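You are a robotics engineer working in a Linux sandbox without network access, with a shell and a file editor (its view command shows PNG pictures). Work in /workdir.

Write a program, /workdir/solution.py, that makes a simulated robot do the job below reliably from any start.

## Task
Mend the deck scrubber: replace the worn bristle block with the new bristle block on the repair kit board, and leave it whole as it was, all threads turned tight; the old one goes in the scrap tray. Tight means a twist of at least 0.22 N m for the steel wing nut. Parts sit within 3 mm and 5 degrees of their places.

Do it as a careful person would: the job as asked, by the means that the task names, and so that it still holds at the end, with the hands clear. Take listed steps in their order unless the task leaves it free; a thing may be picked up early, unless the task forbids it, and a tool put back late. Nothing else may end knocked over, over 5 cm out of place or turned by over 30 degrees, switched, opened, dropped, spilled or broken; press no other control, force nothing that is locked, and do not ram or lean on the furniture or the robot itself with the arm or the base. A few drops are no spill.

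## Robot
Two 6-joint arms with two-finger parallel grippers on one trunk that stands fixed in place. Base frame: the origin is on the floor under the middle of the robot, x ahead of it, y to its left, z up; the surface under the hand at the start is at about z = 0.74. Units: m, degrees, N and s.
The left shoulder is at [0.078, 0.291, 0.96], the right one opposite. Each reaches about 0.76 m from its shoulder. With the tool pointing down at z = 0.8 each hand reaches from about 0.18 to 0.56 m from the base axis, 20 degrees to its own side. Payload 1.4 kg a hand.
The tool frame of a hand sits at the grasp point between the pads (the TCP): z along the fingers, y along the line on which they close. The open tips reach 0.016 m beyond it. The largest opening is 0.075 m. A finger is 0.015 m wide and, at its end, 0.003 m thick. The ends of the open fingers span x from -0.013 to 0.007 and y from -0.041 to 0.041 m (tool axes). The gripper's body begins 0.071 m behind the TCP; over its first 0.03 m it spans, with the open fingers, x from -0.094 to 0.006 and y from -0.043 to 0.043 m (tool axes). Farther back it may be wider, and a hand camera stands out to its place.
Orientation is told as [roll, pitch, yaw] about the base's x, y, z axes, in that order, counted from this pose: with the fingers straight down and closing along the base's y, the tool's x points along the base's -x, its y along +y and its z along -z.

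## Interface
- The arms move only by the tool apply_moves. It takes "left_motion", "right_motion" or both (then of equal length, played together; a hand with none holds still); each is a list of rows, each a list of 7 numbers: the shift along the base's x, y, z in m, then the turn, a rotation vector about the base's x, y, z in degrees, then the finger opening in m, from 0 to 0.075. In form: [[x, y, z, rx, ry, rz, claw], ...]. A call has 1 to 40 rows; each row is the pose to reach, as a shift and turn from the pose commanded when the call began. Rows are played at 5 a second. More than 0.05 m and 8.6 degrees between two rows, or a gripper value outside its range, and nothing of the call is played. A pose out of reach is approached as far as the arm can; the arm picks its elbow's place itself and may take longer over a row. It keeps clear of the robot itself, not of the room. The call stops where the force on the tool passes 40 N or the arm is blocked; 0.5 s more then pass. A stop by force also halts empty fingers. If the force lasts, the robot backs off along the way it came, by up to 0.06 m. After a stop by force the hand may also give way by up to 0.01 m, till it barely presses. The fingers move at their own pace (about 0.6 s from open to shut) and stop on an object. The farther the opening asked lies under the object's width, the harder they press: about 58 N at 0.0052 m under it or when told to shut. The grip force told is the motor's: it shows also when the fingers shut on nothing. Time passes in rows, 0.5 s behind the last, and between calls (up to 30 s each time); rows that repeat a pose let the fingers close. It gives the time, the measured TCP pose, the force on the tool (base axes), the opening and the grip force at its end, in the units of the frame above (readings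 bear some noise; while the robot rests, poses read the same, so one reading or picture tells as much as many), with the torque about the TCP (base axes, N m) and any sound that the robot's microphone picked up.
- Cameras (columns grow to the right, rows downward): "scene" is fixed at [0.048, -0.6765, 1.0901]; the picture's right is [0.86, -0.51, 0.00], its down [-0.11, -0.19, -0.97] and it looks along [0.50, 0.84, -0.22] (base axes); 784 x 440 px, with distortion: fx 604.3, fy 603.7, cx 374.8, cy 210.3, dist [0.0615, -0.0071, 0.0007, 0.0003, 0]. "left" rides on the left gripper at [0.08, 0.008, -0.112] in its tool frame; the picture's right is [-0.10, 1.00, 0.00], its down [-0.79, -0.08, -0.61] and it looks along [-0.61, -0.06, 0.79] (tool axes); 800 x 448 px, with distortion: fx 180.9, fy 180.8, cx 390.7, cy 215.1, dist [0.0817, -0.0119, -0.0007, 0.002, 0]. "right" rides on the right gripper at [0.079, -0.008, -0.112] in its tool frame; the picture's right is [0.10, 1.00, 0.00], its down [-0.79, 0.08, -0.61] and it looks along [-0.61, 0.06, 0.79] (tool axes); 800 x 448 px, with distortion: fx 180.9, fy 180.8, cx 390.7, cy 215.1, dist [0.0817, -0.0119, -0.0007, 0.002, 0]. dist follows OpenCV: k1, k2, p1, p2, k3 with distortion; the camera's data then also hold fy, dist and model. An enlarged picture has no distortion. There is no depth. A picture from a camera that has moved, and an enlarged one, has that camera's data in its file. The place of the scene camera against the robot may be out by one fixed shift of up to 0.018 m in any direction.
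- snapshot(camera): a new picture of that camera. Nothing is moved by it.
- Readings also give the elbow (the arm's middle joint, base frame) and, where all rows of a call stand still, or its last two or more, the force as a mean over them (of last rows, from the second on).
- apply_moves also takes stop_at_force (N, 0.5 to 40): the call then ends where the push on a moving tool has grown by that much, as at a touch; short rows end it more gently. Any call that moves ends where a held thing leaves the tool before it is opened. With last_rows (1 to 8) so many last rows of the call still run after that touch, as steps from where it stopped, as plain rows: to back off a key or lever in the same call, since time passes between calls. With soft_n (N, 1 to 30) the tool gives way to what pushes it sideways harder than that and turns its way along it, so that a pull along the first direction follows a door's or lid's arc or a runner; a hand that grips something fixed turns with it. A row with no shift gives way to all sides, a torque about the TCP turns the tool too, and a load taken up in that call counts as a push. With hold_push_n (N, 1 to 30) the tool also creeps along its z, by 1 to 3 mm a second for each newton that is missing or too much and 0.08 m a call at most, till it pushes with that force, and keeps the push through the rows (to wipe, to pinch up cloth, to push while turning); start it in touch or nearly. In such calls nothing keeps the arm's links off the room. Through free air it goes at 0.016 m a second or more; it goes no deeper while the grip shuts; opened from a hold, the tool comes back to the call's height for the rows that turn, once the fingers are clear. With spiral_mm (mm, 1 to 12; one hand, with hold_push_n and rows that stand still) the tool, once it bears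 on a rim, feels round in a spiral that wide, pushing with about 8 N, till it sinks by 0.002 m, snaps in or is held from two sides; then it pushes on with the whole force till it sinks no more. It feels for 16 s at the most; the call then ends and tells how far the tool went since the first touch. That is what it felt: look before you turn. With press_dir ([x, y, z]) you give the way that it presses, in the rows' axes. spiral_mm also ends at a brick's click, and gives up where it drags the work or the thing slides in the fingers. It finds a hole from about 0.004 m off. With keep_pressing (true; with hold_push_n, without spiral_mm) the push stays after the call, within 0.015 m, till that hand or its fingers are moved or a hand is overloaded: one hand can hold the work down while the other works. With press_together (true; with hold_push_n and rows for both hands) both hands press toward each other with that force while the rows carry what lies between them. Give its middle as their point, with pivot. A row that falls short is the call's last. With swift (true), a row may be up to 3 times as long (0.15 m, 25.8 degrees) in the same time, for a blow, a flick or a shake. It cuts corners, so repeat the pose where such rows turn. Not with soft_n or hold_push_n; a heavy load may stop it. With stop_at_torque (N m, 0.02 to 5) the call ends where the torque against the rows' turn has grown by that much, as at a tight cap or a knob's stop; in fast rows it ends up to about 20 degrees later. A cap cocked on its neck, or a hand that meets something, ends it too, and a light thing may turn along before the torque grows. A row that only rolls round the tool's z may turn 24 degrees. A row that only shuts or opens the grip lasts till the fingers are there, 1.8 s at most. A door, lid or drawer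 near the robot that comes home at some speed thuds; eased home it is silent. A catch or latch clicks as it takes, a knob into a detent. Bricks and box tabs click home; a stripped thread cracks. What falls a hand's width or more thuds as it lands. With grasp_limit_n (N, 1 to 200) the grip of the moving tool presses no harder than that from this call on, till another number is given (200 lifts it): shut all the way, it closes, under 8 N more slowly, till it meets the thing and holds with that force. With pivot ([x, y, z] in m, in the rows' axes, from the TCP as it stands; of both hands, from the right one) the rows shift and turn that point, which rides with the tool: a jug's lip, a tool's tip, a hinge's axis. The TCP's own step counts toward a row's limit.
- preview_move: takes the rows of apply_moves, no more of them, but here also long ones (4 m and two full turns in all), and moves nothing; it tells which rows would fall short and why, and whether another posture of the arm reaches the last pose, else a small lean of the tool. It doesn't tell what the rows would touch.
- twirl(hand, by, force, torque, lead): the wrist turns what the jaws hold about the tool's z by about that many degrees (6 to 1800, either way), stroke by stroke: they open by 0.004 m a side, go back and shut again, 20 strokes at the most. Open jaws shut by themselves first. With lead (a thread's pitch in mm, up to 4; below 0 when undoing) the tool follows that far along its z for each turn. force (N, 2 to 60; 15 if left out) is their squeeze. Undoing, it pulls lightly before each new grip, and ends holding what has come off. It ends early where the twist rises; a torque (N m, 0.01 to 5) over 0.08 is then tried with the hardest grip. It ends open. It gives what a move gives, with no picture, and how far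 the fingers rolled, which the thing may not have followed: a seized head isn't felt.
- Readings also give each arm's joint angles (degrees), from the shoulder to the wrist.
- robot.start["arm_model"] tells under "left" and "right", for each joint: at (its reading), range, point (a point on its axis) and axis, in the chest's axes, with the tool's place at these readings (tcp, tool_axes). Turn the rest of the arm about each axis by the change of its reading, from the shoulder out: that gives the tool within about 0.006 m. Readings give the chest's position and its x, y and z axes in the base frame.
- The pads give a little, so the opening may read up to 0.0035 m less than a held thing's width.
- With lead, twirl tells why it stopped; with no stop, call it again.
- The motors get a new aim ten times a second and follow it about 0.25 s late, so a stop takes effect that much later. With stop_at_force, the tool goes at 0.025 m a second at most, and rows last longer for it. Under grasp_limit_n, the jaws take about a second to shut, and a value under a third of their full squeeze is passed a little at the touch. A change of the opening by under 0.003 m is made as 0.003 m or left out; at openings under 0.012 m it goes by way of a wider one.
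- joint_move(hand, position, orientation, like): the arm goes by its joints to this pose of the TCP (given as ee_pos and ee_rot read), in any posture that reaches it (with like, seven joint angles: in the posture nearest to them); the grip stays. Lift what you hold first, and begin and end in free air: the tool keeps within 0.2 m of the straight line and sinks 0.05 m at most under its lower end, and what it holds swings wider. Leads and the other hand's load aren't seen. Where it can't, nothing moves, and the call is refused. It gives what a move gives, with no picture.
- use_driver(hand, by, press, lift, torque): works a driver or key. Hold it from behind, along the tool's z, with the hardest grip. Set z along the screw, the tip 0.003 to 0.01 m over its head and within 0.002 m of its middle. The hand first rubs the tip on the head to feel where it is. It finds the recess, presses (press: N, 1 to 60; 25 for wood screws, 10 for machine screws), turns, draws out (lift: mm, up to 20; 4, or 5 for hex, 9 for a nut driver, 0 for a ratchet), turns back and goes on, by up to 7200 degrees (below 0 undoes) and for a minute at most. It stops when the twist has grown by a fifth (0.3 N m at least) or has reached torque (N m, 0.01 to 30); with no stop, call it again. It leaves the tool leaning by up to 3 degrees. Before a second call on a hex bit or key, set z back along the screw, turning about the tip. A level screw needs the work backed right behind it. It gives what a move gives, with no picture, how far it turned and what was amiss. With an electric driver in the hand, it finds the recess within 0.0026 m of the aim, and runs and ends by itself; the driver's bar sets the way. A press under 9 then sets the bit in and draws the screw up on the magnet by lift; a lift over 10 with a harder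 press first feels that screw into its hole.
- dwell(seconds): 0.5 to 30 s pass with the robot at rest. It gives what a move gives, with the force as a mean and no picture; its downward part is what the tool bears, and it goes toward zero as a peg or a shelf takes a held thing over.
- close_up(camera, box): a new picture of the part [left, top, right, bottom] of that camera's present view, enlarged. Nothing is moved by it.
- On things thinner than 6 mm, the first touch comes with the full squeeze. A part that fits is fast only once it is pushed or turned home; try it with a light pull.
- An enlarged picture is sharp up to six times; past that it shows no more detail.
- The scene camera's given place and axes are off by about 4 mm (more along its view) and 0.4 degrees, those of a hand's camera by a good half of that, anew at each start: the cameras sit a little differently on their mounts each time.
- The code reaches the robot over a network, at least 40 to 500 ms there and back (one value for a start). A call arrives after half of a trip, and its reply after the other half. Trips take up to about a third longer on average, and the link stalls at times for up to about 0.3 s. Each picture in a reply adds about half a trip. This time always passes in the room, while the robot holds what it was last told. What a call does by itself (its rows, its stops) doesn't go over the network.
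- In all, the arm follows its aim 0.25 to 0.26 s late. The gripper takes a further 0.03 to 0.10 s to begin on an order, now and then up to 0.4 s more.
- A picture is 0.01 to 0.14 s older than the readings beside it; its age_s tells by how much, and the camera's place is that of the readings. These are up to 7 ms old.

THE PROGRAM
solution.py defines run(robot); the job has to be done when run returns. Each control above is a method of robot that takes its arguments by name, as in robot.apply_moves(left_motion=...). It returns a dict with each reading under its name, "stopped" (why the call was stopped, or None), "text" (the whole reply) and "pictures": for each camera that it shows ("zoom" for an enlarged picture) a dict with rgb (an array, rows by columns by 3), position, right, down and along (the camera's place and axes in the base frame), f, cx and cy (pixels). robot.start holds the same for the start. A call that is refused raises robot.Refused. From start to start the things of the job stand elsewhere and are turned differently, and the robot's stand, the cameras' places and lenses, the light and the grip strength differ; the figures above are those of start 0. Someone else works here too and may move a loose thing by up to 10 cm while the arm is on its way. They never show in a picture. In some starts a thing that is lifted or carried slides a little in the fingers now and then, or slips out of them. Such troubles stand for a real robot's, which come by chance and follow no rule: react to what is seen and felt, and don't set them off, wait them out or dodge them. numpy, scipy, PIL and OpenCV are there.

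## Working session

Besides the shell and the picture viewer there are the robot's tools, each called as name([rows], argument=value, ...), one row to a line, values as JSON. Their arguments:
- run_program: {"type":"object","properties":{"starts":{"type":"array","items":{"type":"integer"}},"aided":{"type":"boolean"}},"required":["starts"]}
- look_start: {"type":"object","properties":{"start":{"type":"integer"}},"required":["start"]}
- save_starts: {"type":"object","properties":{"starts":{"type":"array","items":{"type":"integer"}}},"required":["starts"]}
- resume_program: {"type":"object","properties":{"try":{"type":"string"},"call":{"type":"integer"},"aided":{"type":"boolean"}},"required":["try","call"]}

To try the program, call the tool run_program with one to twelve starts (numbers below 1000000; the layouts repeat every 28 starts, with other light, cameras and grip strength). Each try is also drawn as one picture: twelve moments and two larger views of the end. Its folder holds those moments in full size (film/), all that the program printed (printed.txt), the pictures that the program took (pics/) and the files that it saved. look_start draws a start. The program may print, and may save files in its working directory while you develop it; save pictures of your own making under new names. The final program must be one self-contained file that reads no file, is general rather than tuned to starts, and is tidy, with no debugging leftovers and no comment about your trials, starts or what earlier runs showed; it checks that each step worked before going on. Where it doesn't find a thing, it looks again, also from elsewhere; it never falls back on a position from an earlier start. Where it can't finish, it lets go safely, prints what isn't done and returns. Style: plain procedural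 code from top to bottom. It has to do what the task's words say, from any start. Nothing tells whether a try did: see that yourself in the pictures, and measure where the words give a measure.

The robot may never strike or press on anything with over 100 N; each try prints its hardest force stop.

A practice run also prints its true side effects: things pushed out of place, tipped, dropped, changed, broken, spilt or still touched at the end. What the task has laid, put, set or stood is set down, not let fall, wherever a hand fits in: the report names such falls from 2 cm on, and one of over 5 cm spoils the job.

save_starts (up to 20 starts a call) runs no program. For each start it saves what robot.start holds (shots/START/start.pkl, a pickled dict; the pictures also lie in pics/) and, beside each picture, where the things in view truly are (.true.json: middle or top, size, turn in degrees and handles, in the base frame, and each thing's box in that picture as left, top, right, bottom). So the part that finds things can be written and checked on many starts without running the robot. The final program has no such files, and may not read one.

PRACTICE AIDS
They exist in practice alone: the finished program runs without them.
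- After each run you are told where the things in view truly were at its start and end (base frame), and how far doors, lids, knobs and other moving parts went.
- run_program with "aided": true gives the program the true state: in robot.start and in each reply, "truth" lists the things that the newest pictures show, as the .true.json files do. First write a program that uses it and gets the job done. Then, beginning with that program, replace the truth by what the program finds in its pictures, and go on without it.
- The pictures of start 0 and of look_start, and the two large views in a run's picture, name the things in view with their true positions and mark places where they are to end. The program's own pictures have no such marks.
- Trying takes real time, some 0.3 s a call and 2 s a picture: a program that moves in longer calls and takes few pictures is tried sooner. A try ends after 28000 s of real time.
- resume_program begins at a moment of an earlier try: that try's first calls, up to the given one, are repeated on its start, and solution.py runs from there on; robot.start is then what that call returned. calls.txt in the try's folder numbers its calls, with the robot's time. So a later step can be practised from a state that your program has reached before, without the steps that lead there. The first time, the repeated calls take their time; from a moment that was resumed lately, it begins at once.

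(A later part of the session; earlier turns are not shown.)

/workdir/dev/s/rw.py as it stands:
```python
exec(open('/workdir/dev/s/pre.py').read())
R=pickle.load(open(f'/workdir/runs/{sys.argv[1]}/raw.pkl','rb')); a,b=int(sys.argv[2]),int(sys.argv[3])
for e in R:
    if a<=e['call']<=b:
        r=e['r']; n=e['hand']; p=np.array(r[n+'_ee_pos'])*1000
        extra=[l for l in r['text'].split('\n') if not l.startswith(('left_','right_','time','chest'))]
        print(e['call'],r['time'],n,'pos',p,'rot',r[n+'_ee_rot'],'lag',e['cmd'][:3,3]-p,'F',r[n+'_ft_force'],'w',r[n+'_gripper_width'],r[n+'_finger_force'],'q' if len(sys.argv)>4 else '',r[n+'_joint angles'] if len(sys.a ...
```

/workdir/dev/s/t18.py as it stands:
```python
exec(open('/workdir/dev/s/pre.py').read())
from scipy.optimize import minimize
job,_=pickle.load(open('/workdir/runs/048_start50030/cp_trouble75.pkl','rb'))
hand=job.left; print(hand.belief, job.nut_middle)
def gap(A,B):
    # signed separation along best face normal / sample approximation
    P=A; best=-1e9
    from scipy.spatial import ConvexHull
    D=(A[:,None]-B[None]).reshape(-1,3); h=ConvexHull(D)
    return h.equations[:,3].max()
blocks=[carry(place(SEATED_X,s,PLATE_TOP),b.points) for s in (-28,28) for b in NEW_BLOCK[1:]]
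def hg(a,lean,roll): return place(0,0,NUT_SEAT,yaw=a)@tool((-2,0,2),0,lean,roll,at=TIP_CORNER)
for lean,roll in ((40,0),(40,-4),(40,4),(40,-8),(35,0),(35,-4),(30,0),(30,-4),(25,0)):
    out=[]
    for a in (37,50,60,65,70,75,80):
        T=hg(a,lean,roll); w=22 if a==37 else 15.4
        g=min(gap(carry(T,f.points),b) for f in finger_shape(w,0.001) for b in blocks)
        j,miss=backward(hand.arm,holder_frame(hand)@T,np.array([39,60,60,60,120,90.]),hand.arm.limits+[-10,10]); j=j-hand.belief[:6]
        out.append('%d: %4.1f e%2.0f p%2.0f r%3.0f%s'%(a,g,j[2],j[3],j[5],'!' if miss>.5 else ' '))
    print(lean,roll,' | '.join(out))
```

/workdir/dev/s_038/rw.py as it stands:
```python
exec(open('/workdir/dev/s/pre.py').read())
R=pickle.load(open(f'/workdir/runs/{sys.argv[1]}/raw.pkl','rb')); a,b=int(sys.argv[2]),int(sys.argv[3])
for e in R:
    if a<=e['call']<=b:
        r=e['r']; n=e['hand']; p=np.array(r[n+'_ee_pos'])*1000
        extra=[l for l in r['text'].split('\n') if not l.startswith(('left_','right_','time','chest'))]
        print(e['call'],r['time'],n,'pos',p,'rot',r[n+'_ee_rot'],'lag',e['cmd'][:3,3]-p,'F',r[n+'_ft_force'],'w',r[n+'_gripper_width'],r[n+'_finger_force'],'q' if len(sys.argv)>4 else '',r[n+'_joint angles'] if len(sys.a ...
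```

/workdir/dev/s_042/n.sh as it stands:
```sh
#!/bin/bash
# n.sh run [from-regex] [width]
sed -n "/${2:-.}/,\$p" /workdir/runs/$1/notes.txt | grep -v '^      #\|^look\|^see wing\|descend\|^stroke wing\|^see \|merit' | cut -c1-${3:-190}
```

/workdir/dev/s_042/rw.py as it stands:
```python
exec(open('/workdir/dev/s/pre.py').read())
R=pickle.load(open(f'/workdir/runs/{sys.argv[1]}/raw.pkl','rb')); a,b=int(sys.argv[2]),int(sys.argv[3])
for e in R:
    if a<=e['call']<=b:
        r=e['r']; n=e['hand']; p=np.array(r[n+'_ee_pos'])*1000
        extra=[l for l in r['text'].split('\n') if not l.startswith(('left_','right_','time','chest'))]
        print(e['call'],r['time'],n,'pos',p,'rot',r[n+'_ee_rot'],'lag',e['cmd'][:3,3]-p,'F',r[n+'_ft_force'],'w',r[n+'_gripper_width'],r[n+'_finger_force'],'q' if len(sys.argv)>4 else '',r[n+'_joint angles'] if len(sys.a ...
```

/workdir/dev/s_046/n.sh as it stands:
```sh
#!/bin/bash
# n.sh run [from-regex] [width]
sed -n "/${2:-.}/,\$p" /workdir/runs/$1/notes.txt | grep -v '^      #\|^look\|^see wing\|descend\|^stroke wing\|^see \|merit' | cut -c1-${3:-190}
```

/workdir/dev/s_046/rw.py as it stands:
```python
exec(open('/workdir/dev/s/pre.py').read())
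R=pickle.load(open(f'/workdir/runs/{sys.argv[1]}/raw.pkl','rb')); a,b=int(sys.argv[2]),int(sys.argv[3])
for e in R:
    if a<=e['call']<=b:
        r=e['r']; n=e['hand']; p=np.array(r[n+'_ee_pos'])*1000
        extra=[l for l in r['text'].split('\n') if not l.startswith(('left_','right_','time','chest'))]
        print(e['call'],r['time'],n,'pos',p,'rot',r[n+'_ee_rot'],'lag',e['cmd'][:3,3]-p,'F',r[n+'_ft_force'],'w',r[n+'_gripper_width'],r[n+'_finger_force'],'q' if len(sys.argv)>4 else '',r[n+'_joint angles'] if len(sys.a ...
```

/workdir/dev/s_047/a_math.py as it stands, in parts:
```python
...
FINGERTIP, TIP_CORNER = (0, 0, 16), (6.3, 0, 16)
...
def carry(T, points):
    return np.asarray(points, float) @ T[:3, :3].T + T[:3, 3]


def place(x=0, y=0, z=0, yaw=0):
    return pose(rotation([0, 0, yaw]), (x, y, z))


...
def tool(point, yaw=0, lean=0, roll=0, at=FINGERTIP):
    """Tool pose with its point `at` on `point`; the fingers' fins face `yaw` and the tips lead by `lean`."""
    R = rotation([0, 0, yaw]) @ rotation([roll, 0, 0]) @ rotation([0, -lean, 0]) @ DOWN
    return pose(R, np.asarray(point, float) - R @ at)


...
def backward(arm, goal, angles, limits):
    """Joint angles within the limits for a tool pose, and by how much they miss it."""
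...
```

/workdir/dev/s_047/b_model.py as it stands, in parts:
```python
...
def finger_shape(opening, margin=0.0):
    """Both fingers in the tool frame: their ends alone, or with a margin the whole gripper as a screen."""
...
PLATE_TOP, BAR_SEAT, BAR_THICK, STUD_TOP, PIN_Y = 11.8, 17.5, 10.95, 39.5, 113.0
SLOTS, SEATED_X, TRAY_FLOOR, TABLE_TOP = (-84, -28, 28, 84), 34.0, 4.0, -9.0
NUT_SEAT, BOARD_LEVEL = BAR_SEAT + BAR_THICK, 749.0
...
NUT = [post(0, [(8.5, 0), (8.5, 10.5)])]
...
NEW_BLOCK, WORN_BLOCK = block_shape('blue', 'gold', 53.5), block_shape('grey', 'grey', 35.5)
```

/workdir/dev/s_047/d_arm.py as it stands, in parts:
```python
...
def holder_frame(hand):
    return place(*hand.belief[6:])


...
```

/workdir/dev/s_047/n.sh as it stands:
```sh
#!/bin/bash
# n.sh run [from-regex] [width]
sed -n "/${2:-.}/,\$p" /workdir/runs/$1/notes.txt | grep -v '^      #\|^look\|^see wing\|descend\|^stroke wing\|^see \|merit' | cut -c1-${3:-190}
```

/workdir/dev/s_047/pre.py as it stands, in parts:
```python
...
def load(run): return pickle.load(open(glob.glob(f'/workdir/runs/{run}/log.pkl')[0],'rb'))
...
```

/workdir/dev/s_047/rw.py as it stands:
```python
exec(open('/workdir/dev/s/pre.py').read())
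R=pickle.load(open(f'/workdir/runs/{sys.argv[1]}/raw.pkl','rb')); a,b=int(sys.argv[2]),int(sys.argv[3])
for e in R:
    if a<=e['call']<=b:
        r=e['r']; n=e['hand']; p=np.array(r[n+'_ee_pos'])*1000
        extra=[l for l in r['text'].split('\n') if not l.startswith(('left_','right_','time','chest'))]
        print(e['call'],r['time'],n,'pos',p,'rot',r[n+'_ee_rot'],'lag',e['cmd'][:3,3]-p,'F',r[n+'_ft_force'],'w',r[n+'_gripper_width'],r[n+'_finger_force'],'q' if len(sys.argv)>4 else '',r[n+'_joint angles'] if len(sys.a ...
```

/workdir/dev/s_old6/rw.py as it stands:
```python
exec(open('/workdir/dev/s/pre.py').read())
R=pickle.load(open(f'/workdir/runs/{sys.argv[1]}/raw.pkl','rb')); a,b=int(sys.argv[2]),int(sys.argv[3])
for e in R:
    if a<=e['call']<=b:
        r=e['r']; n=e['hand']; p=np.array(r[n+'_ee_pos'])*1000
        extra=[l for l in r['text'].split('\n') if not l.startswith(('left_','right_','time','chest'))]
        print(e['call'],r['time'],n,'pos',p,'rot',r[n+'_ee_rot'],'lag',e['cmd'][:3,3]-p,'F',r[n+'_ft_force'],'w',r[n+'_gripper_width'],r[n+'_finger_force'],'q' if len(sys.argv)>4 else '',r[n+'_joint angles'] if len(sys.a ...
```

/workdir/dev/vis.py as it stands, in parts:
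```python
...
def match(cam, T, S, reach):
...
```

```bash
cd /workdir/dev/s; cat >> t18.py <<'E'
print('backlash')
wings=[b.points for b in NUT[1:]]
for lean,roll,x in ((40,0,-2),(40,-4,-2),(40,-6,-2),(40,-8,-2),(35,0,-2),(35,-4,-2),(35,-6,-2),(30,-4,-2),(40,0,-4),(40,-6,-4),(40,-6,0)):
    T=place(0,0,0,yaw=0)@tool((x,0,2),0,lean,roll,at=TIP_CORNER)
    F=[carry(T,f.points) for f in finger_shape(15.4,0.001)]
    for lag in np.arange(5,60,0.5):
        if min(gap(f,carry(place(yaw=90-lag),w)) for f in F for w in wings)<0: break
    print(lean,roll,x,lag)
E
python3 t18.py | sed -n '/backlash/,$p'; cd /workdir/runs; python3 - <<'E'
import glob,re
for f in sorted(glob.glob('04[2-8]_*/notes.txt')):
    L=[l for l in open(f) if l.startswith('stroke')]
    hand=[l for l in open(f) if l.startswith('nut hand')]
    for i,l in enumerate(L[:12]):
        m=re.match(r'stroke (STALL )?hub_grip from (3\d\.\d+) turned 1\d\d',l)
        if m and i+1<len(L):
            print(f[:-10],hand[0][9:-1] if hand else '',m.group(2),l.split(' t ')[1].split(' ',1)[1].strip()[-70:],'->',' '.join(L[i+1].split()[:7]))
E
```

```text
backlash
40 0 -2 24.5
40 -4 -2 28.0
40 -6 -2 29.5
40 -8 -2 31.0
35 0 -2 26.5
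35 -4 -2 29.5
35 -6 -2 27.5
30 -4 -2 25.0
40 0 -4 23.5
40 -6 -4 28.5
40 -6 0 25.5
042_start58 left 7 38.22 63:63/0.17/15.7 66:65/0.14/15.7 68:66/0.11/15.7 -> stroke wing_grip from 44.11 turned 134.11 level
042_start59 right 7 37.22 69:68/0.09/15.5 -> stroke wing_grip from 67.11 turned 157.11 level
042_start62 left 7 38.24 69:65/0.12/15.5 -> stroke wing_grip from 44.65 turned 134.65 level
042_start64 left 7 38.3 69:67/0.12/15.4 -> stroke wing_grip from 49.73 turned 139.73 level
042_start65 right 7 36.89 69:68/0.07/15.4 -> stroke wing_grip from 63.65 turned 153.65 level
042_start66 left 7 37.46 69:67/-0.24/15.6 -> stroke wing_grip from 61.3 turned 151.3 level
042_start72 left 7 37.42 69:66/0.07/15.5 -> stroke wing_grip from 64.19 turned 154.19 level
046_start76 right 7 37.07 69:68/0.05/15.4 -> stroke wing_grip from 62.95 turned 152.95 level
046_start77 left 7 37.28 69:67/0.08/15.2 -> stroke wing_grip from 65.03 turned 155.03 level
046_start79 left 7 37.3 69:67/0.01/15.3 -> stroke wing_grip from 66.04 turned 156.04 level
046_start80 right 7 37.67 69:67/0.14/15.6 -> stroke wing_grip from 51.35 turned 141.35 level
046_start81 left 7 38.29 69:64/0.17/15.5 -> stroke wing_grip from 45.26 turned 135.26 level
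046_start82 left 7 36.93 0/15.6 63:61/0.28/15.6 65:63/0.84/16.0 68:64/0.73/16.0 69:64/0.56/16.0 -> stroke hub_grip from 36.93 turned 126.93 level
046_start82 left 7 36.93 72:64/0.63/16.0 74:64/0.68/16.0 -> stroke wing_grip from 35.42 turned 125.42 level
046_start83 left 7 38.63 69:67/0.16/15.4 -> stroke wing_grip from 48.55 turned 138.55 level
048_start50023 left 7 37.97 69:67/0.15/15.5 -> stroke wing_grip from 48.62 turned 138.62 level
048_start50024 left 7 36.67 4/15.8 62:60/0.32/15.8 65:62/0.71/15.8 67:62/0.88/15.8 69:62/0.79/15.8 -> stroke hub_grip from 36.67 turned 126.67 level
048_start50024 left 7 36.67 72:61/0.45/15.8 74:61/0.06/15.5 -> stroke wing_grip from 35.57 turned 125.57 level
048_start50025 right 7 37.03 69:67/0.07/15.5 -> stroke wing_grip from 48.62 turned 138.62 level
048_start50027 left 7 37.47 69:67/0.14/15.5 -> stroke wing_grip from 47.42 turned 137.42 level
048_start50028 right 7 36.86 69:68/0.09/15.4 -> stroke wing_grip from 65.68 turned 155.68 level
048_start50029 left 7 37.65 69:67/0.13/15.4 -> stroke wing_grip from 48.58 turned 138.58 level
048_start50030 left 7 36.47 63:63/0.22/15.6 65:63/0.23/15.6 68:63/0.31/15.6 69:64/0.44/15.8 -> stroke hub_grip from 36.47 turned 126.47 level
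048_start50030 left 7 36.47 72:64/0.43/15.8 74:65/0.45/15.8 -> stroke STALL wing_grip from 35.56 turned 125.56
048_start50030 left 7 37.1 62:62/0.31/15.6 64:62/0.55/15.6 67:62/0.54/15.6 69:63/0.58/15.6 -> stroke hub_grip from 37.1 turned 127.1 level
048_start50030 left 7 37.1 72:64/0.54/15.8 74:65/0.63/15.8 -> stroke STALL wing_grip from 35.8 turned 125.8
048_start50030 left 7 36.81 61:61/0.35/15.6 64:62/0.50/15.6 66:64/0.40/15.6 69:64/0.55/15.8 -> stroke hub_grip from 36.81 turned 126.81 level
048_start50030 left 7 36.81 71:65/0.54/15.8 74:66/0.60/16.0 -> stroke STALL wing_grip from 35.83 turned 125.83
```

```bash
cd /workdir/dev/s; cat > t19.py <<'E'
exec(open('/workdir/dev/s/pre.py').read())
job,_=pickle.load(open('/workdir/runs/048_start50030/cp_trouble75.pkl','rb'))
hand=job.left
def gap(A,B):
    D=(A[:,None]-B[None]).reshape(-1,3); return ConvexHull(D).equations[:,3].max()
blocks=[carry(place(SEATED_X,s,PLATE_TOP),b.points) for s in (-28,28) for b in NEW_BLOCK[1:]]
wings=[b.points for b in NUT[1:]]
for lean in (40,36,33,30):
  for roll in (0,-5,-8,-10):
    for x in ((-2,0) if roll else (-2,)):
        G=tool((x,0,2),0,lean,roll,at=TIP_CORNER)
        F=[carry(G,f.points) for f in finger_shape(15.4,0.001)]
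        for lag in np.arange(15,60,0.5):
            ws=[min(gap(f,carry(place(yaw=90-lag),w)) for f in F) for w in wings]
            if min(ws)<0: break
        low=min(carry(G,f.points)[:,2].min() for f in finger_shape(22,0.001))
        out=[]
        for a in (37,50,60,66,72,78):
            T=place(0,0,NUT_SEAT,yaw=a)@G; w=22 if a==37 else 15.4
            g=min(gap(carry(T,f.points),b) for f in finger_shape(w,0.001) for b in blocks)
            j,miss=backward(hand.arm,holder_frame(hand)@T,np.array([39,60,60,60,120,90.]),hand.arm.limits+[-10,10]); j=j-hand.belief[:6]
            out.append('%d:%4.1f'%(a,g)+(' e%2.0f p%2.0f r%3.0f%s'%(j[2],j[3],j[5],'!' if miss>.5 else ' ') if a>60 else ''))
        print(lean,roll,x,'lag',lag,np.round(ws,1),'low %.1f'%low,' | '.join(out))
E
python3 t19.py; ./n.sh 048_start50024 'hub_grip from 36.67' 200 | head -30
```

```text
40 0 -2 lag 24.5 [ 2.5 -0. ] low 1.9 37: 0.9 | 50: 4.1 | 60: 3.0 | 66: 2.1 e23 p95 r108  | 72: 0.9 e21 p97 r115! | 78:-1.3 e21 p96 r122!
40 -5 -2 lag 28.5 [ 0.8 -0. ] low 0.8 37: 3.9 | 50: 7.2 | 60: 6.1 | 66: 5.3 e47 p79 r109  | 72: 4.1 e33 p90 r116  | 78: 1.9 e25 p97 r123!
40 -5 0 lag 27.0 [-0.1  1.1] low 0.8 37: 3.6 | 50: 5.6 | 60: 4.2 | 66: 3.5 e47 p78 r109  | 72: 2.6 e34 p89 r116  | 78: 1.5 e 9 p102 r123!
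40 -8 -2 lag 31.0 [-0.1 -0. ] low 0.2 37: 4.4 | 50: 7.1 | 60: 6.3 | 66: 5.6 e55 p72 r110  | 72: 4.7 e44 p82 r117  | 78: 3.9 e28 p95 r125 
40 -8 0 lag 23.5 [-0.  3.] low 0.2 37: 4.2 | 50: 5.1 | 60: 4.3 | 66: 3.6 e55 p71 r109  | 72: 3.7 e45 p81 r117  | 78: 3.5 e30 p93 r124 
40 -10 -2 lag 29.5 [-0.1  1. ] low -0.2 37: 4.7 | 50: 7.2 | 60: 6.3 | 66: 5.6 e60 p68 r110  | 72: 5.9 e50 p78 r118  | 78: 5.1 e37 p88 r125 
40 -10 0 lag 21.5 [-0.   4.2] low -0.2 37: 4.4 | 50: 5.2 | 60: 4.3 | 66: 4.1 e60 p67 r110  | 72: 4.9 e51 p77 r117  | 78: 4.7 e38 p88 r125 
36 0 -2 lag 26.0 [ 1.7 -0. ] low 1.9 37: 0.5 | 50: 3.3 | 60: 2.3 | 66: 1.4 e33 p88 r106  | 72: 0.4 e 4 p102 r112! | 78:-1.3 e21 p97 r119!
36 -5 -2 lag 29.5 [-0.   0.2] low 0.8 37: 3.6 | 50: 5.2 | 60: 3.7 | 66: 3.0 e51 p74 r106  | 72: 2.1 e41 p83 r114  | 78: 1.9 e26 p95 r120 
36 -5 0 lag 24.0 [-0.1  2.6] low 0.8 37: 3.3 | 50: 3.7 | 60: 1.7 | 66: 1.0 e52 p74 r106  | 72: 1.1 e42 p83 r113  | 78: 1.5 e28 p94 r120 
36 -8 -2 lag 27.0 [-0.   1.8] low 0.2 37: 4.3 | 50: 4.6 | 60: 3.8 | 66: 3.1 e59 p68 r107  | 72: 3.4 e51 p76 r114  | 78: 3.9 e40 p85 r121 
36 -8 0 lag 20.0 [-0.   4.7] low 0.2 37: 4.1 | 50: 2.6 | 60: 1.8 | 66: 1.7 e59 p67 r106  | 72: 2.8 e51 p76 r114  | 78: 3.4 e41 p85 r121 
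36 -10 -2 lag 25.5 [-0.   2.8] low -0.2 37: 4.6 | 50: 4.6 | 60: 3.9 | 66: 3.7 e63 p64 r107  | 72: 4.6 e56 p72 r115  | 78: 5.1 e47 p81 r122 
36 -10 0 lag 18.0 [-0.   5.7] low -0.2 37: 4.3 | 50: 2.7 | 60: 1.9 | 66: 2.8 e64 p63 r107  | 72: 3.8 e56 p71 r114  | 78: 4.7 e47 p80 r122 
33 0 -2 lag 27.5 [ 0.9 -0. ] low 1.9 37: 0.3 | 50: 2.7 | 60: 1.7 | 66: 0.9 e37 p84 r104  | 72:-0.1 e20 p97 r111  | 78:-1.4 e21 p98 r117!
33 -5 -2 lag 26.5 [-0.1  1.6] low 0.8 37: 3.3 | 50: 3.8 | 60: 1.8 | 66: 1.1 e54 p72 r104  | 72: 1.1 e46 p79 r112  | 78: 1.8 e36 p88 r118 
33 -5 0 lag 22.0 [-0.   3.7] low 0.8 37: 2.9 | 50: 2.3 | 60:-0.2 | 66:-0.8 e54 p71 r104  | 72: 0.4 e47 p79 r111  | 78: 1.4 e37 p87 r118 
33 -8 -2 lag 24.0 [-0.1  3.3] low 0.2 37: 4.3 | 50: 2.7 | 60: 1.9 | 66: 1.7 e61 p65 r105  | 72: 2.8 e55 p72 r112  | 78: 3.7 e46 p80 r119 
33 -8 0 lag 18.5 [-0.   5.6] low 0.2 37: 4.1 | 50: 1.2 | 60:-0.1 | 66: 0.9 e62 p65 r105  | 72: 2.2 e55 p72 r112  | 78: 3.3 e47 p80 r119 
33 -10 -2 lag 22.5 [-0.1  4.3] low -0.2 37: 4.5 | 50: 2.7 | 60: 2.0 | 66: 2.8 e66 p61 r105  | 72: 3.9 e59 p68 r112  | 78: 4.9 e52 p76 r120 
33 -10 0 lag 16.0 [-0.   6.1] low -0.2 37: 4.3 | 50: 0.8 | 60: 0.8 | 66: 2.0 e66 p61 r105  | 72: 3.2 e60 p68 r112  | 78: 4.2 e53 p75 r119 
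30 0 -2 lag 29.5 [-0.1  0. ] low 1.9 37:-0.3 | 50: 2.2 | 60: 1.1 | 66:-0.5 e41 p81 r102  | 72:-2.0 e30 p90 r109  | 78:-1.7 e16 p100 r115!
30 -5 -2 lag 24.0 [-0.1  2.9] low 0.8 37: 2.9 | 50: 2.3 | 60:-0.2 | 66:-0.8 e56 p69 r103  | 72: 0.4 e50 p76 r110  | 78: 1.5 e43 p83 r116 
30 -5 0 lag 20.5 [-0.   4.6] low 0.8 37: 2.3 | 50: 0.8 | 60:-1.9 | 66:-1.6 e57 p69 r102  | 72:-0.2 e51 p75 r109  | 78: 1.2 e43 p82 r116 
30 -8 -2 lag 20.0 [-0.   4.9] low 0.2 37: 4.2 | 50: 1.2 | 60:-0.1 | 66: 0.9 e64 p63 r103  | 72: 2.2 e58 p69 r110  | 78: 3.4 e52 p76 r117 
30 -8 0 lag 17.5 [-0.1  5.9] low 0.2 37: 4.0 | 50:-0.3 | 60:-1.3 | 66: 0.0 e64 p62 r103  | 72: 1.5 e58 p69 r110  | 78: 3.1 e52 p75 r117 
30 -10 -2 lag 18.5 [-0.   5.2] low -0.2 37: 4.4 | 50: 0.8 | 60: 0.8 | 66: 2.0 e68 p59 r103  | 72: 3.3 e63 p65 r110  | 78: 4.4 e56 p72 r118 
30 -10 0 lag 15.0 [-0.   6.4] low -0.2 37: 4.2 | 50:-1.0 | 60:-0.2 | 66: 1.2 e68 p58 r103  | 72: 2.7 e63 p65 r110  | 78: 3.8 e57 p71 r117 
stroke hub_grip from 36.67 turned 126.67 level [-0.45  0.03 28.7 ] t 102.0 60:60/0.24/15.8 62:60/0.32/15.8 65:62/0.71/15.8 67:62/0.88/15.8 69:62/0.79/15.8
stroke hub_grip from 36.67 turned 126.67 level [-0.45  0.03 28.7 ] t 103.8 72:61/0.45/15.8 74:61/0.06/15.5
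CHECKPOINT unscrew call 193 t 385.8
   held wing nut [-0.05  1.87  2.3  -0.05  0.05 -0.48] all [-0.05  1.87  2.3  -0.05  0.05 -0.48] w 2.8 at [ 1.12  0.73 42.49] 0.61
   held wing nut [ 0.01 -0.06  0.01 -0.3  -0.14 -0.08] all [-0.04  1.81  2.31 -0.35 -0.09 -0.56] w 2.8 at [ 3.58 -1.06 45.78] 0.59
   held wing nut [ 0.    0.19  0.29  0.   -0.06  1.55] all [-0.04  2.    2.6  -0.35 -0.14  1.  ] w 2.8 at [-25.54  -0.86  41.98] 0.63
   held wing nut [ 0.09  0.23  0.15  0.43 -0.53 -0.46] all [ 0.05  2.24  2.75  0.09 -0.67  0.54] w 2.8 at [-25.94  20.08  33.26] 0.66
   held wing nut [ 0.05  0.42  0.33  0.77 -0.07 -0.1 ] all [ 0.09  2.66  3.08  0.86 -0.74  0.44] w 2.8 at [-25.13  61.02  34.14] 0.64
lowered [1.0, 2.6, 6.5, 10.5] t 414.9 tip [-23.98  43.4   21.81] yaw -90.26 lag [ 0.63 -0.41 -4.86] F [ 0.19 -1.3  10.5 ] w 2.8 57.3  
   set down wing nut [-23.75  60.1   13.27  -0.13  -0.11   0.07]
CHECKPOINT take_nut_off call 224 t 419.2
===== take_bar_off 419.2
bar end [ 0.   0.  17.5  0.   0.   0. ] t 430.2 tip [  0.11 114.64  23.83] yaw -90.19 lag [0.3  0.84 0.11] F [2.9  0.25 2.2 ] w 21.7 21.7  
guide [-0. 13. 38.] -1.3 t 434.2 tip [ -1.22 107.58  71.15] yaw -90.23 lag [ 1.54 -0.54  3.96] F [-3.73  1.94 -4.2 ] w 21.7 22.0  
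guide [-0. 13. 38.] 1.1 t 435.8 tip [ -1.23 110.25  73.9 ] yaw -89.86 lag [ 1.53 -0.78  1.73] F [-4.93  1.93 -2.6 ] w 21.7 21.4  
guide [-0. 13. 38.] 1.2 t 436.6 tip [ -1.04 110.2   74.51] yaw -89.86 lag [ 1.87 -0.59  1.45] F [-4.92  1.23 -3.2 ] w 21.7 21.5  
guide [ 6.67 13.   38.  ] 1.3 t 438.1 tip [-26.5  108.61  72.52] yaw -83.35 lag [ 1.81 -0.6   3.52] F [ 6.02 -1.01 -3.1 ] w 21.7 21.5  
guide [13.33 13.   38.  ] 0.8 t 439.6 tip [-53.23 102.84  73.53] yaw -76.35 lag [3.1  0.17 2.38] F [ 6.02 -1.01 -1.4 ] w 21.7 21.7  
guide [20. 13. 38.] 0.2 t 441.1 tip [-76.72  95.43  72.92] yaw -70.12 lag [ 1.95 -0.33  2.84] F [ 6.92 -1.6  -3.7 ] w 21.7 21.5  
guide [20.  -2.5 20. ] -0.1 t 445.0 tip [-79.37 100.82  13.95] yaw -69.97 lag [ 2.1   1.02 -0.17] F [-2.41  0.47  2.4 ] w 21.7 21.8  
lowered [3.4, 3.9, 12.6] t 447.7 tip [-79.63 100.46   6.25] yaw -69.96 lag [ 2.35  1.4  -2.88] F [-6.44  2.41 12.6 ] w 21.7 21.7  
   held clamp bar [ 0.65  2.68  3.18  1.1  -3.66 -0.75] all [ 0.65  2.68  3.18  1.1  -3.66 -0.75] w 22.6 at [-40.07  -6.82  13.78] 0.81
   held clamp bar [-0.5  -2.36 -2.9  -0.35  1.5   1.08] all [ 0.3   0.39  0.21  0.73 -2.17  0.33] w 21.7 at [-40.08  -8.53  35.16] 0.77
   held clamp bar [ 0.    0.12 -0.02 -0.04  0.    0.01] all [ 0.31  0.51  0.19  0.68 -2.17  0.35] w 21.7 at [-41.07  -5.56  36.42] 0.77
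   held clamp bar [-0.01 -0.09 -0.11 -0.06 -0.09  0.01] all [ 0.3   0.42  0.08  0.63 -2.25  0.36] w 21.7 at [-39.78  -6.05  40.07] 0.76
   held clamp bar [-0.07 -0.11 -0.06  0.16  0.05 -0.1 ] all [ 0.23  0.31  0.02  0.79 -2.2   0.26] w 21.7 at [-51.94  -2.73  40.2 ] 0.84
   held clamp bar [-0.32 -1.64 -1.35 -0.46  0.34  0.19] all [-0.03 -1.31 -1.36  0.32 -1.86  0.44] w 21.7 at [-76.61  -0.87  39.83] 0.84
lowered [1.0, -0.5, -0.2, 4.0, 10.2] t 485.5 tip [-77.22   1.46   1.94] yaw -89.95 lag [ 1.69 -1.11 -4.04] F [ 2.1  -0.48 10.2 ] w 21.7 57.2  
   set down clamp bar [-77.63  -0.48  -2.61  -0.09   0.19  -0.07]
CHECKPOINT take_bar_off call 281 t 490.0
```

```bash
cd /workdir/dev/s; grep -n -E "^look|MISSED|=====|TROUBLE|^stroke.*hub|STALL" /workdir/runs/048_start50024/notes.txt | awk '{ if ($0 !~ /look/) print substr($0,1,200); else { s=$0; gsub(/[\[\]]/," ",s); n=split(s,a," "); if (a[3]^2+a[4]^2>16) print substr($0,1,100)} }' | head -70; python3 rw.py 048_start50024 60 80 q | cut -c1-220
```

```text
3:look left [ 18.98 -18.01  -4.58   3.49   3.99   1.49] [0.68 0.68 0.69] 557
9:look right [ 2.56  6.21  1.95 -1.55  0.31  0.31] [0.7  0.69 0.7 ] 534
12:===== take_nut_off 23.5
26:stroke STALL wing_grip from -89.78 turned 0.22 level [ 0.16  0.06 28.45] t 42.7 -45:-45/0.22/2.8 -43:-44/0.39/2.8 -40:-42/0.50/2.8 -38:-40/0.59/3.1 -35:-38/0.64/3.4 -33:-36/0.62/3.7 -30:-33/0.68/4.
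40:stroke hub_grip from -47.68 turned 42.32 level [-0.07 -0.35 28.45] t 65.1 -24:-24/0.28/15.8 -21:-23/0.47/15.8 -19:-22/0.70/15.8 -16:-20/1.00/15.8 -14:-15/0.37/15.8 17:17/0.10/15.5
48:stroke STALL wing_grip from -5.07 turned 84.93 level [ 0.01 -0.2  28.48] t 83.5 39:39/0.13/2.8 42:41/0.38/2.8 44:42/0.47/3.1 47:44/0.60/3.1 49:46/0.61/3.4 52:49/0.69/3.7 54:51/0.67/4.3
62:stroke hub_grip from 36.67 turned 126.67 level [-0.45  0.03 28.7 ] t 102.0 60:60/0.24/15.8 62:60/0.32/15.8 65:62/0.71/15.8 67:62/0.88/15.8 69:62/0.79/15.8
63:stroke hub_grip from 36.67 turned 126.67 level [-0.45  0.03 28.7 ] t 103.8 72:61/0.45/15.8 74:61/0.06/15.5
64:look left [-15.38   3.08   1.87   0.56  -0.3   -0.32] [0.16 0.1  0.6 ] 806
70:look left [-0.97  5.06  0.19 -0.04 -0.61 -0.37] [0.58 0.64 0.59] 799
214:===== take_bar_off 419.2
231:look left [-5.44 -2.63 -1.05 -0.43 -0.49  0.18] [0.23 0.57 0.56] 567
295:===== scrap_worn_block 490.0
347:===== fit_new_block 548.3
348:look right [-23.12   8.13   0.85  -0.34  -1.38  -1.51] [0.18 0.17 0.58] 521
364:look right [-3.19  4.48 -3.56 -0.77  1.4   0.37] [0.44 0.57 0.56] 228
438:look right [-4.49 -0.98  1.16 -0.42  0.2  -0.67] [0.61 0.6  0.6 ] 384
449:look right [-4.94  2.12 -5.51 -0.    0.16 -0.04] [0.27 0.49 0.45] 497
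477:===== put_bar_back 666.1
566:look left [ 3.14  3.67  0.89 -0.9   0.25 -0.72] [0.34 0.34 0.32 0.33 0.33 0.29 0.34 0.35 0.34 0.
600:===== put_nut_back 761.7
671:MISSED t 862.9 tip [ -5.7  -12.25  53.87] yaw 78.67 lag [ 2.45 -2.03 -7.84] F [-2.1  2.1 10.9] w 12.7 0.0  
719:MISSED t 979.0 tip [ -5.04 -12.74  51.17] yaw 78.2 lag [ 2.94 -1.4  -7.17] F [ 0.7  0.4 11.5] w 12.7 0.0  
767:stroke STALL wing_grip from 84.12 turned -25.88 level [ 0.04 -0.3  28.46] t 1115.0 55:55/0.02/2.8 52:53/0.25/2.8 50:51/0.38/2.8 47:49/0.44/2.8 45:47/0.44/3.1 42:45/0.48/3.1 40:43/0.54/3.1 37:40/0.
775:stroke STALL hub_grip from 40.1 turned -69.9 level [-0.55 -0.36 28.45] t 1141.5 15:15/-0.06/15.5 13:15/0.43/15.8 10:13/0.57/15.8 8:11/0.65/15.8 5:9/0.68/15.8 3:7/0.62/15.8 0:4/0.72/15.8 -2:2/0.76/
783:stroke STALL wing_grip from 12.2 turned -97.8 level [-0.45 -0.18 28.45] t 1157.3 10:10/0.13/2.8 8:9/0.40/2.8 5:8/0.52/3.1 3:6/0.59/3.4 0:3/0.64/3.7 -2:1/0.62/4.0
784:stroke STALL wing_grip from 12.2 turned -97.8 level [-0.45 -0.18 28.45] t 1164.4 0:2/-0.50/4.0 3:4/-0.45/3.4 5:6/-0.43/3.1 8:8/-0.31/2.8 10:10/-0.08/2.8 13:11/0.10/2.8 15:12/0.31/2.8 18:14/0.52/3.
785:stroke STALL wing_grip from 12.2 turned -97.8 level [-0.45 -0.18 28.45] t 1171.9 15:13/-0.24/2.8 13:12/-0.07/2.8 10:10/0.16/2.8 8:9/0.42/2.8 5:7/0.55/3.1 3:5/0.64/3.1 0:3/0.60/3.7 -2:1/0.69/4.0
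60 87.0 left pos [467.   29.1 831.9] rot [-4.9, -7.3, 57.1] lag [-0.56 -0.48  3.47] F [-0.2, -1.4, -0.9] w 0.0133 0.0 q [30.9, 49.9, 0.0, 66.3, 58.6, 97.1, 87.4] left joints allow a turn about the tool's z of: [210.0, -3
62 89.7 left pos [466.4  32.5 825.5] rot [-9.7, -39.7, 47.3] lag [ 1.35 -0.06  2.65] F [4.7, -4.2, -0.7] w 0.0223 0.1 q [41.7, 43.8, 0.0, 82.9, 39.9, 128.8, 80.8] left joints allow a turn about the tool's z of: [200.0, -
64 91.9 left pos [468.1  32.4 818.4] rot [-9.9, -40.2, 47.0] lag [ 0.42  0.12 -0.2 ] F [-1.4, 1.6, 2.1] w 0.0223 0.1 q [41.7, 44.5, 0.0, 83.8, 37.7, 129.1, 80.0] left joints allow a turn about the tool's z of: [200.0, -3
65 93.2 left pos [467.9  32.2 805. ] rot [-9.5, -40.4, 46.7] lag [0.21 0.34 0.31] F [-2.9, 3.3, 0.6] w 0.0223 0.0 q [41.8, 46.1, 0.0, 84.3, 36.0, 129.4, 80.0] left joints allow a turn about the tool's z of: [200.0, -30.0
66 94.7 left pos [468.1  33.2 805.2] rot [-9.3, -40.4, 46.5] lag [ 0.01 -0.66  0.11] F [-2.9, 2.2, 0.3] w 0.0155 57.1 q [41.7, 46.0, 0.0, 84.3, 36.1, 129.4, 79.9] left joints allow a turn about the tool's z of: [200.0, -
67 98.2 left pos [471.2  32.9 801.4] rot [-7.8, -39.6, 69.7] lag [-2.17  0.42 -0.79] F [4.0, -4.7, 2.5] w 0.0158 56.5 q [41.7, 62.1, 0.0, 54.0, 71.7, 129.6, 111.4] left joints allow a turn about the tool's z of: [40.0, 0
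68 99.1 left pos [471.2  33.  801.6] rot [-8.2, -39.4, 70.1] lag [-0.36 -1.12 -0.08] F [3.6, -4.2, 1.7] w 0.0158 56.4 q [41.7, 61.6, 0.0, 54.8, 71.0, 129.6, 111.5] left joints allow a turn about the tool's z of: [40.0, 0
69 100.0 left pos [471.7  33.3 801.3] rot [-8.1, -39.1, 71.8] lag [-0.54 -1.34 -0.1 ] F [-6.6, 6.5, 0.0] w 0.0158 56.7 q [41.5, 62.9, 0.0, 52.4, 73.4, 129.0, 113.5] left joints allow a turn about the tool's z of: [30.0, 
70 101.0 left pos [471.9  33.  800.6] rot [-7.1, -39.4, 72.0] lag [-2.2  -0.3   0.08] F [-7.3, 7.8, -0.4] w 0.0158 57.1 q [41.5, 65.0, 0.0, 48.4, 76.7, 128.8, 114.6] left joints allow a turn about the tool's z of: [30.0,
71 102.0 left pos [472.7  33.  800.6] rot [-6.4, -39.3, 72.3] lag [-4.22  0.24 -0.25] F [-8.3, 7.7, -0.4] w 0.0158 57.1 q [41.4, 66.5, 0.0, 45.4, 79.1, 128.4, 115.2] left joints allow a turn about the tool's z of: [20.0,
72 102.9 left pos [476.3  29.9 799.7] rot [-4.8, -38.7, 70.4] lag [-9.59  4.06  0.23] F [-19.7, 20.3, -0.1] w 0.0158 56.7 q [41.0, 69.0, 0.0, 40.5, 81.4, 127.7, 113.4] left joints allow a turn about the tool's z of: [10.
73 103.8 left pos [487.8  20.3 801.1] rot [-7.3, -37.6, 70.8] lag [-22.86  14.28  -1.51] F [-16.6, 20.5, 2.6] w 0.0155 57.3 q [40.9, 70.8, 0.0, 36.4, 80.5, 127.5, 111.8] left joints allow a turn about the tool's z of: [0
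74 105.1 left pos [487.8  19.5 799.2] rot [-9.4, -36.9, 75.2] lag [-22.86  15.08   0.39] F [2.7, -1.2, 1.1] w 0.022 2.2 q [41.0, 70.8, 0.0, 36.8, 80.7, 127.2, 115.8] left joints allow a turn about the tool's z of: [0.0, 
75 106.8 left pos [468.6  31.1 828.2] rot [-9.7, -39.6, 51.8] lag [-0.72  1.29  0.28] F [3.3, -3.3, 0.6] w 0.0217 0.1 q [41.8, 46.3, 0.0, 77.6, 46.5, 129.7, 86.7] left joints allow a turn about the tool's z of: [210.0, -
76 108.5 left pos [464.7  29.  837.4] rot [-5.0, -8.2, 47.6] lag [-0.86 -0.   -0.79] F [-7.1, 3.9, 0.2] w 0.0127 0.0 q [31.2, 49.4, 0.0, 65.9, 58.1, 97.1, 78.0] left joints allow a turn about the tool's z of: [200.0, -40
78 110.6 left pos [481.1  23.4 835.4] rot [-5.3, -6.9, 58.2] lag [ 0.05 -0.57 -0.56] F [-6.7, 4.1, 0.1] w 0.0127 0.1 q [30.6, 53.5, 0.0, 59.1, 62.0, 96.8, 88.1] left joints allow a turn about the tool's z of: [60.0, -20.
80 113.2 left pos [480.2  22.1 834.3] rot [-4.7, -7.8, 43.1] lag [-1.05 -0.87  0.04] F [-7.1, 3.2, 1.0] w 0.0127 0.0 q [30.7, 55.4, 0.0, 55.7, 62.2, 96.1, 73.2] left joints allow a turn about the tool's z of: [200.0, -40
```

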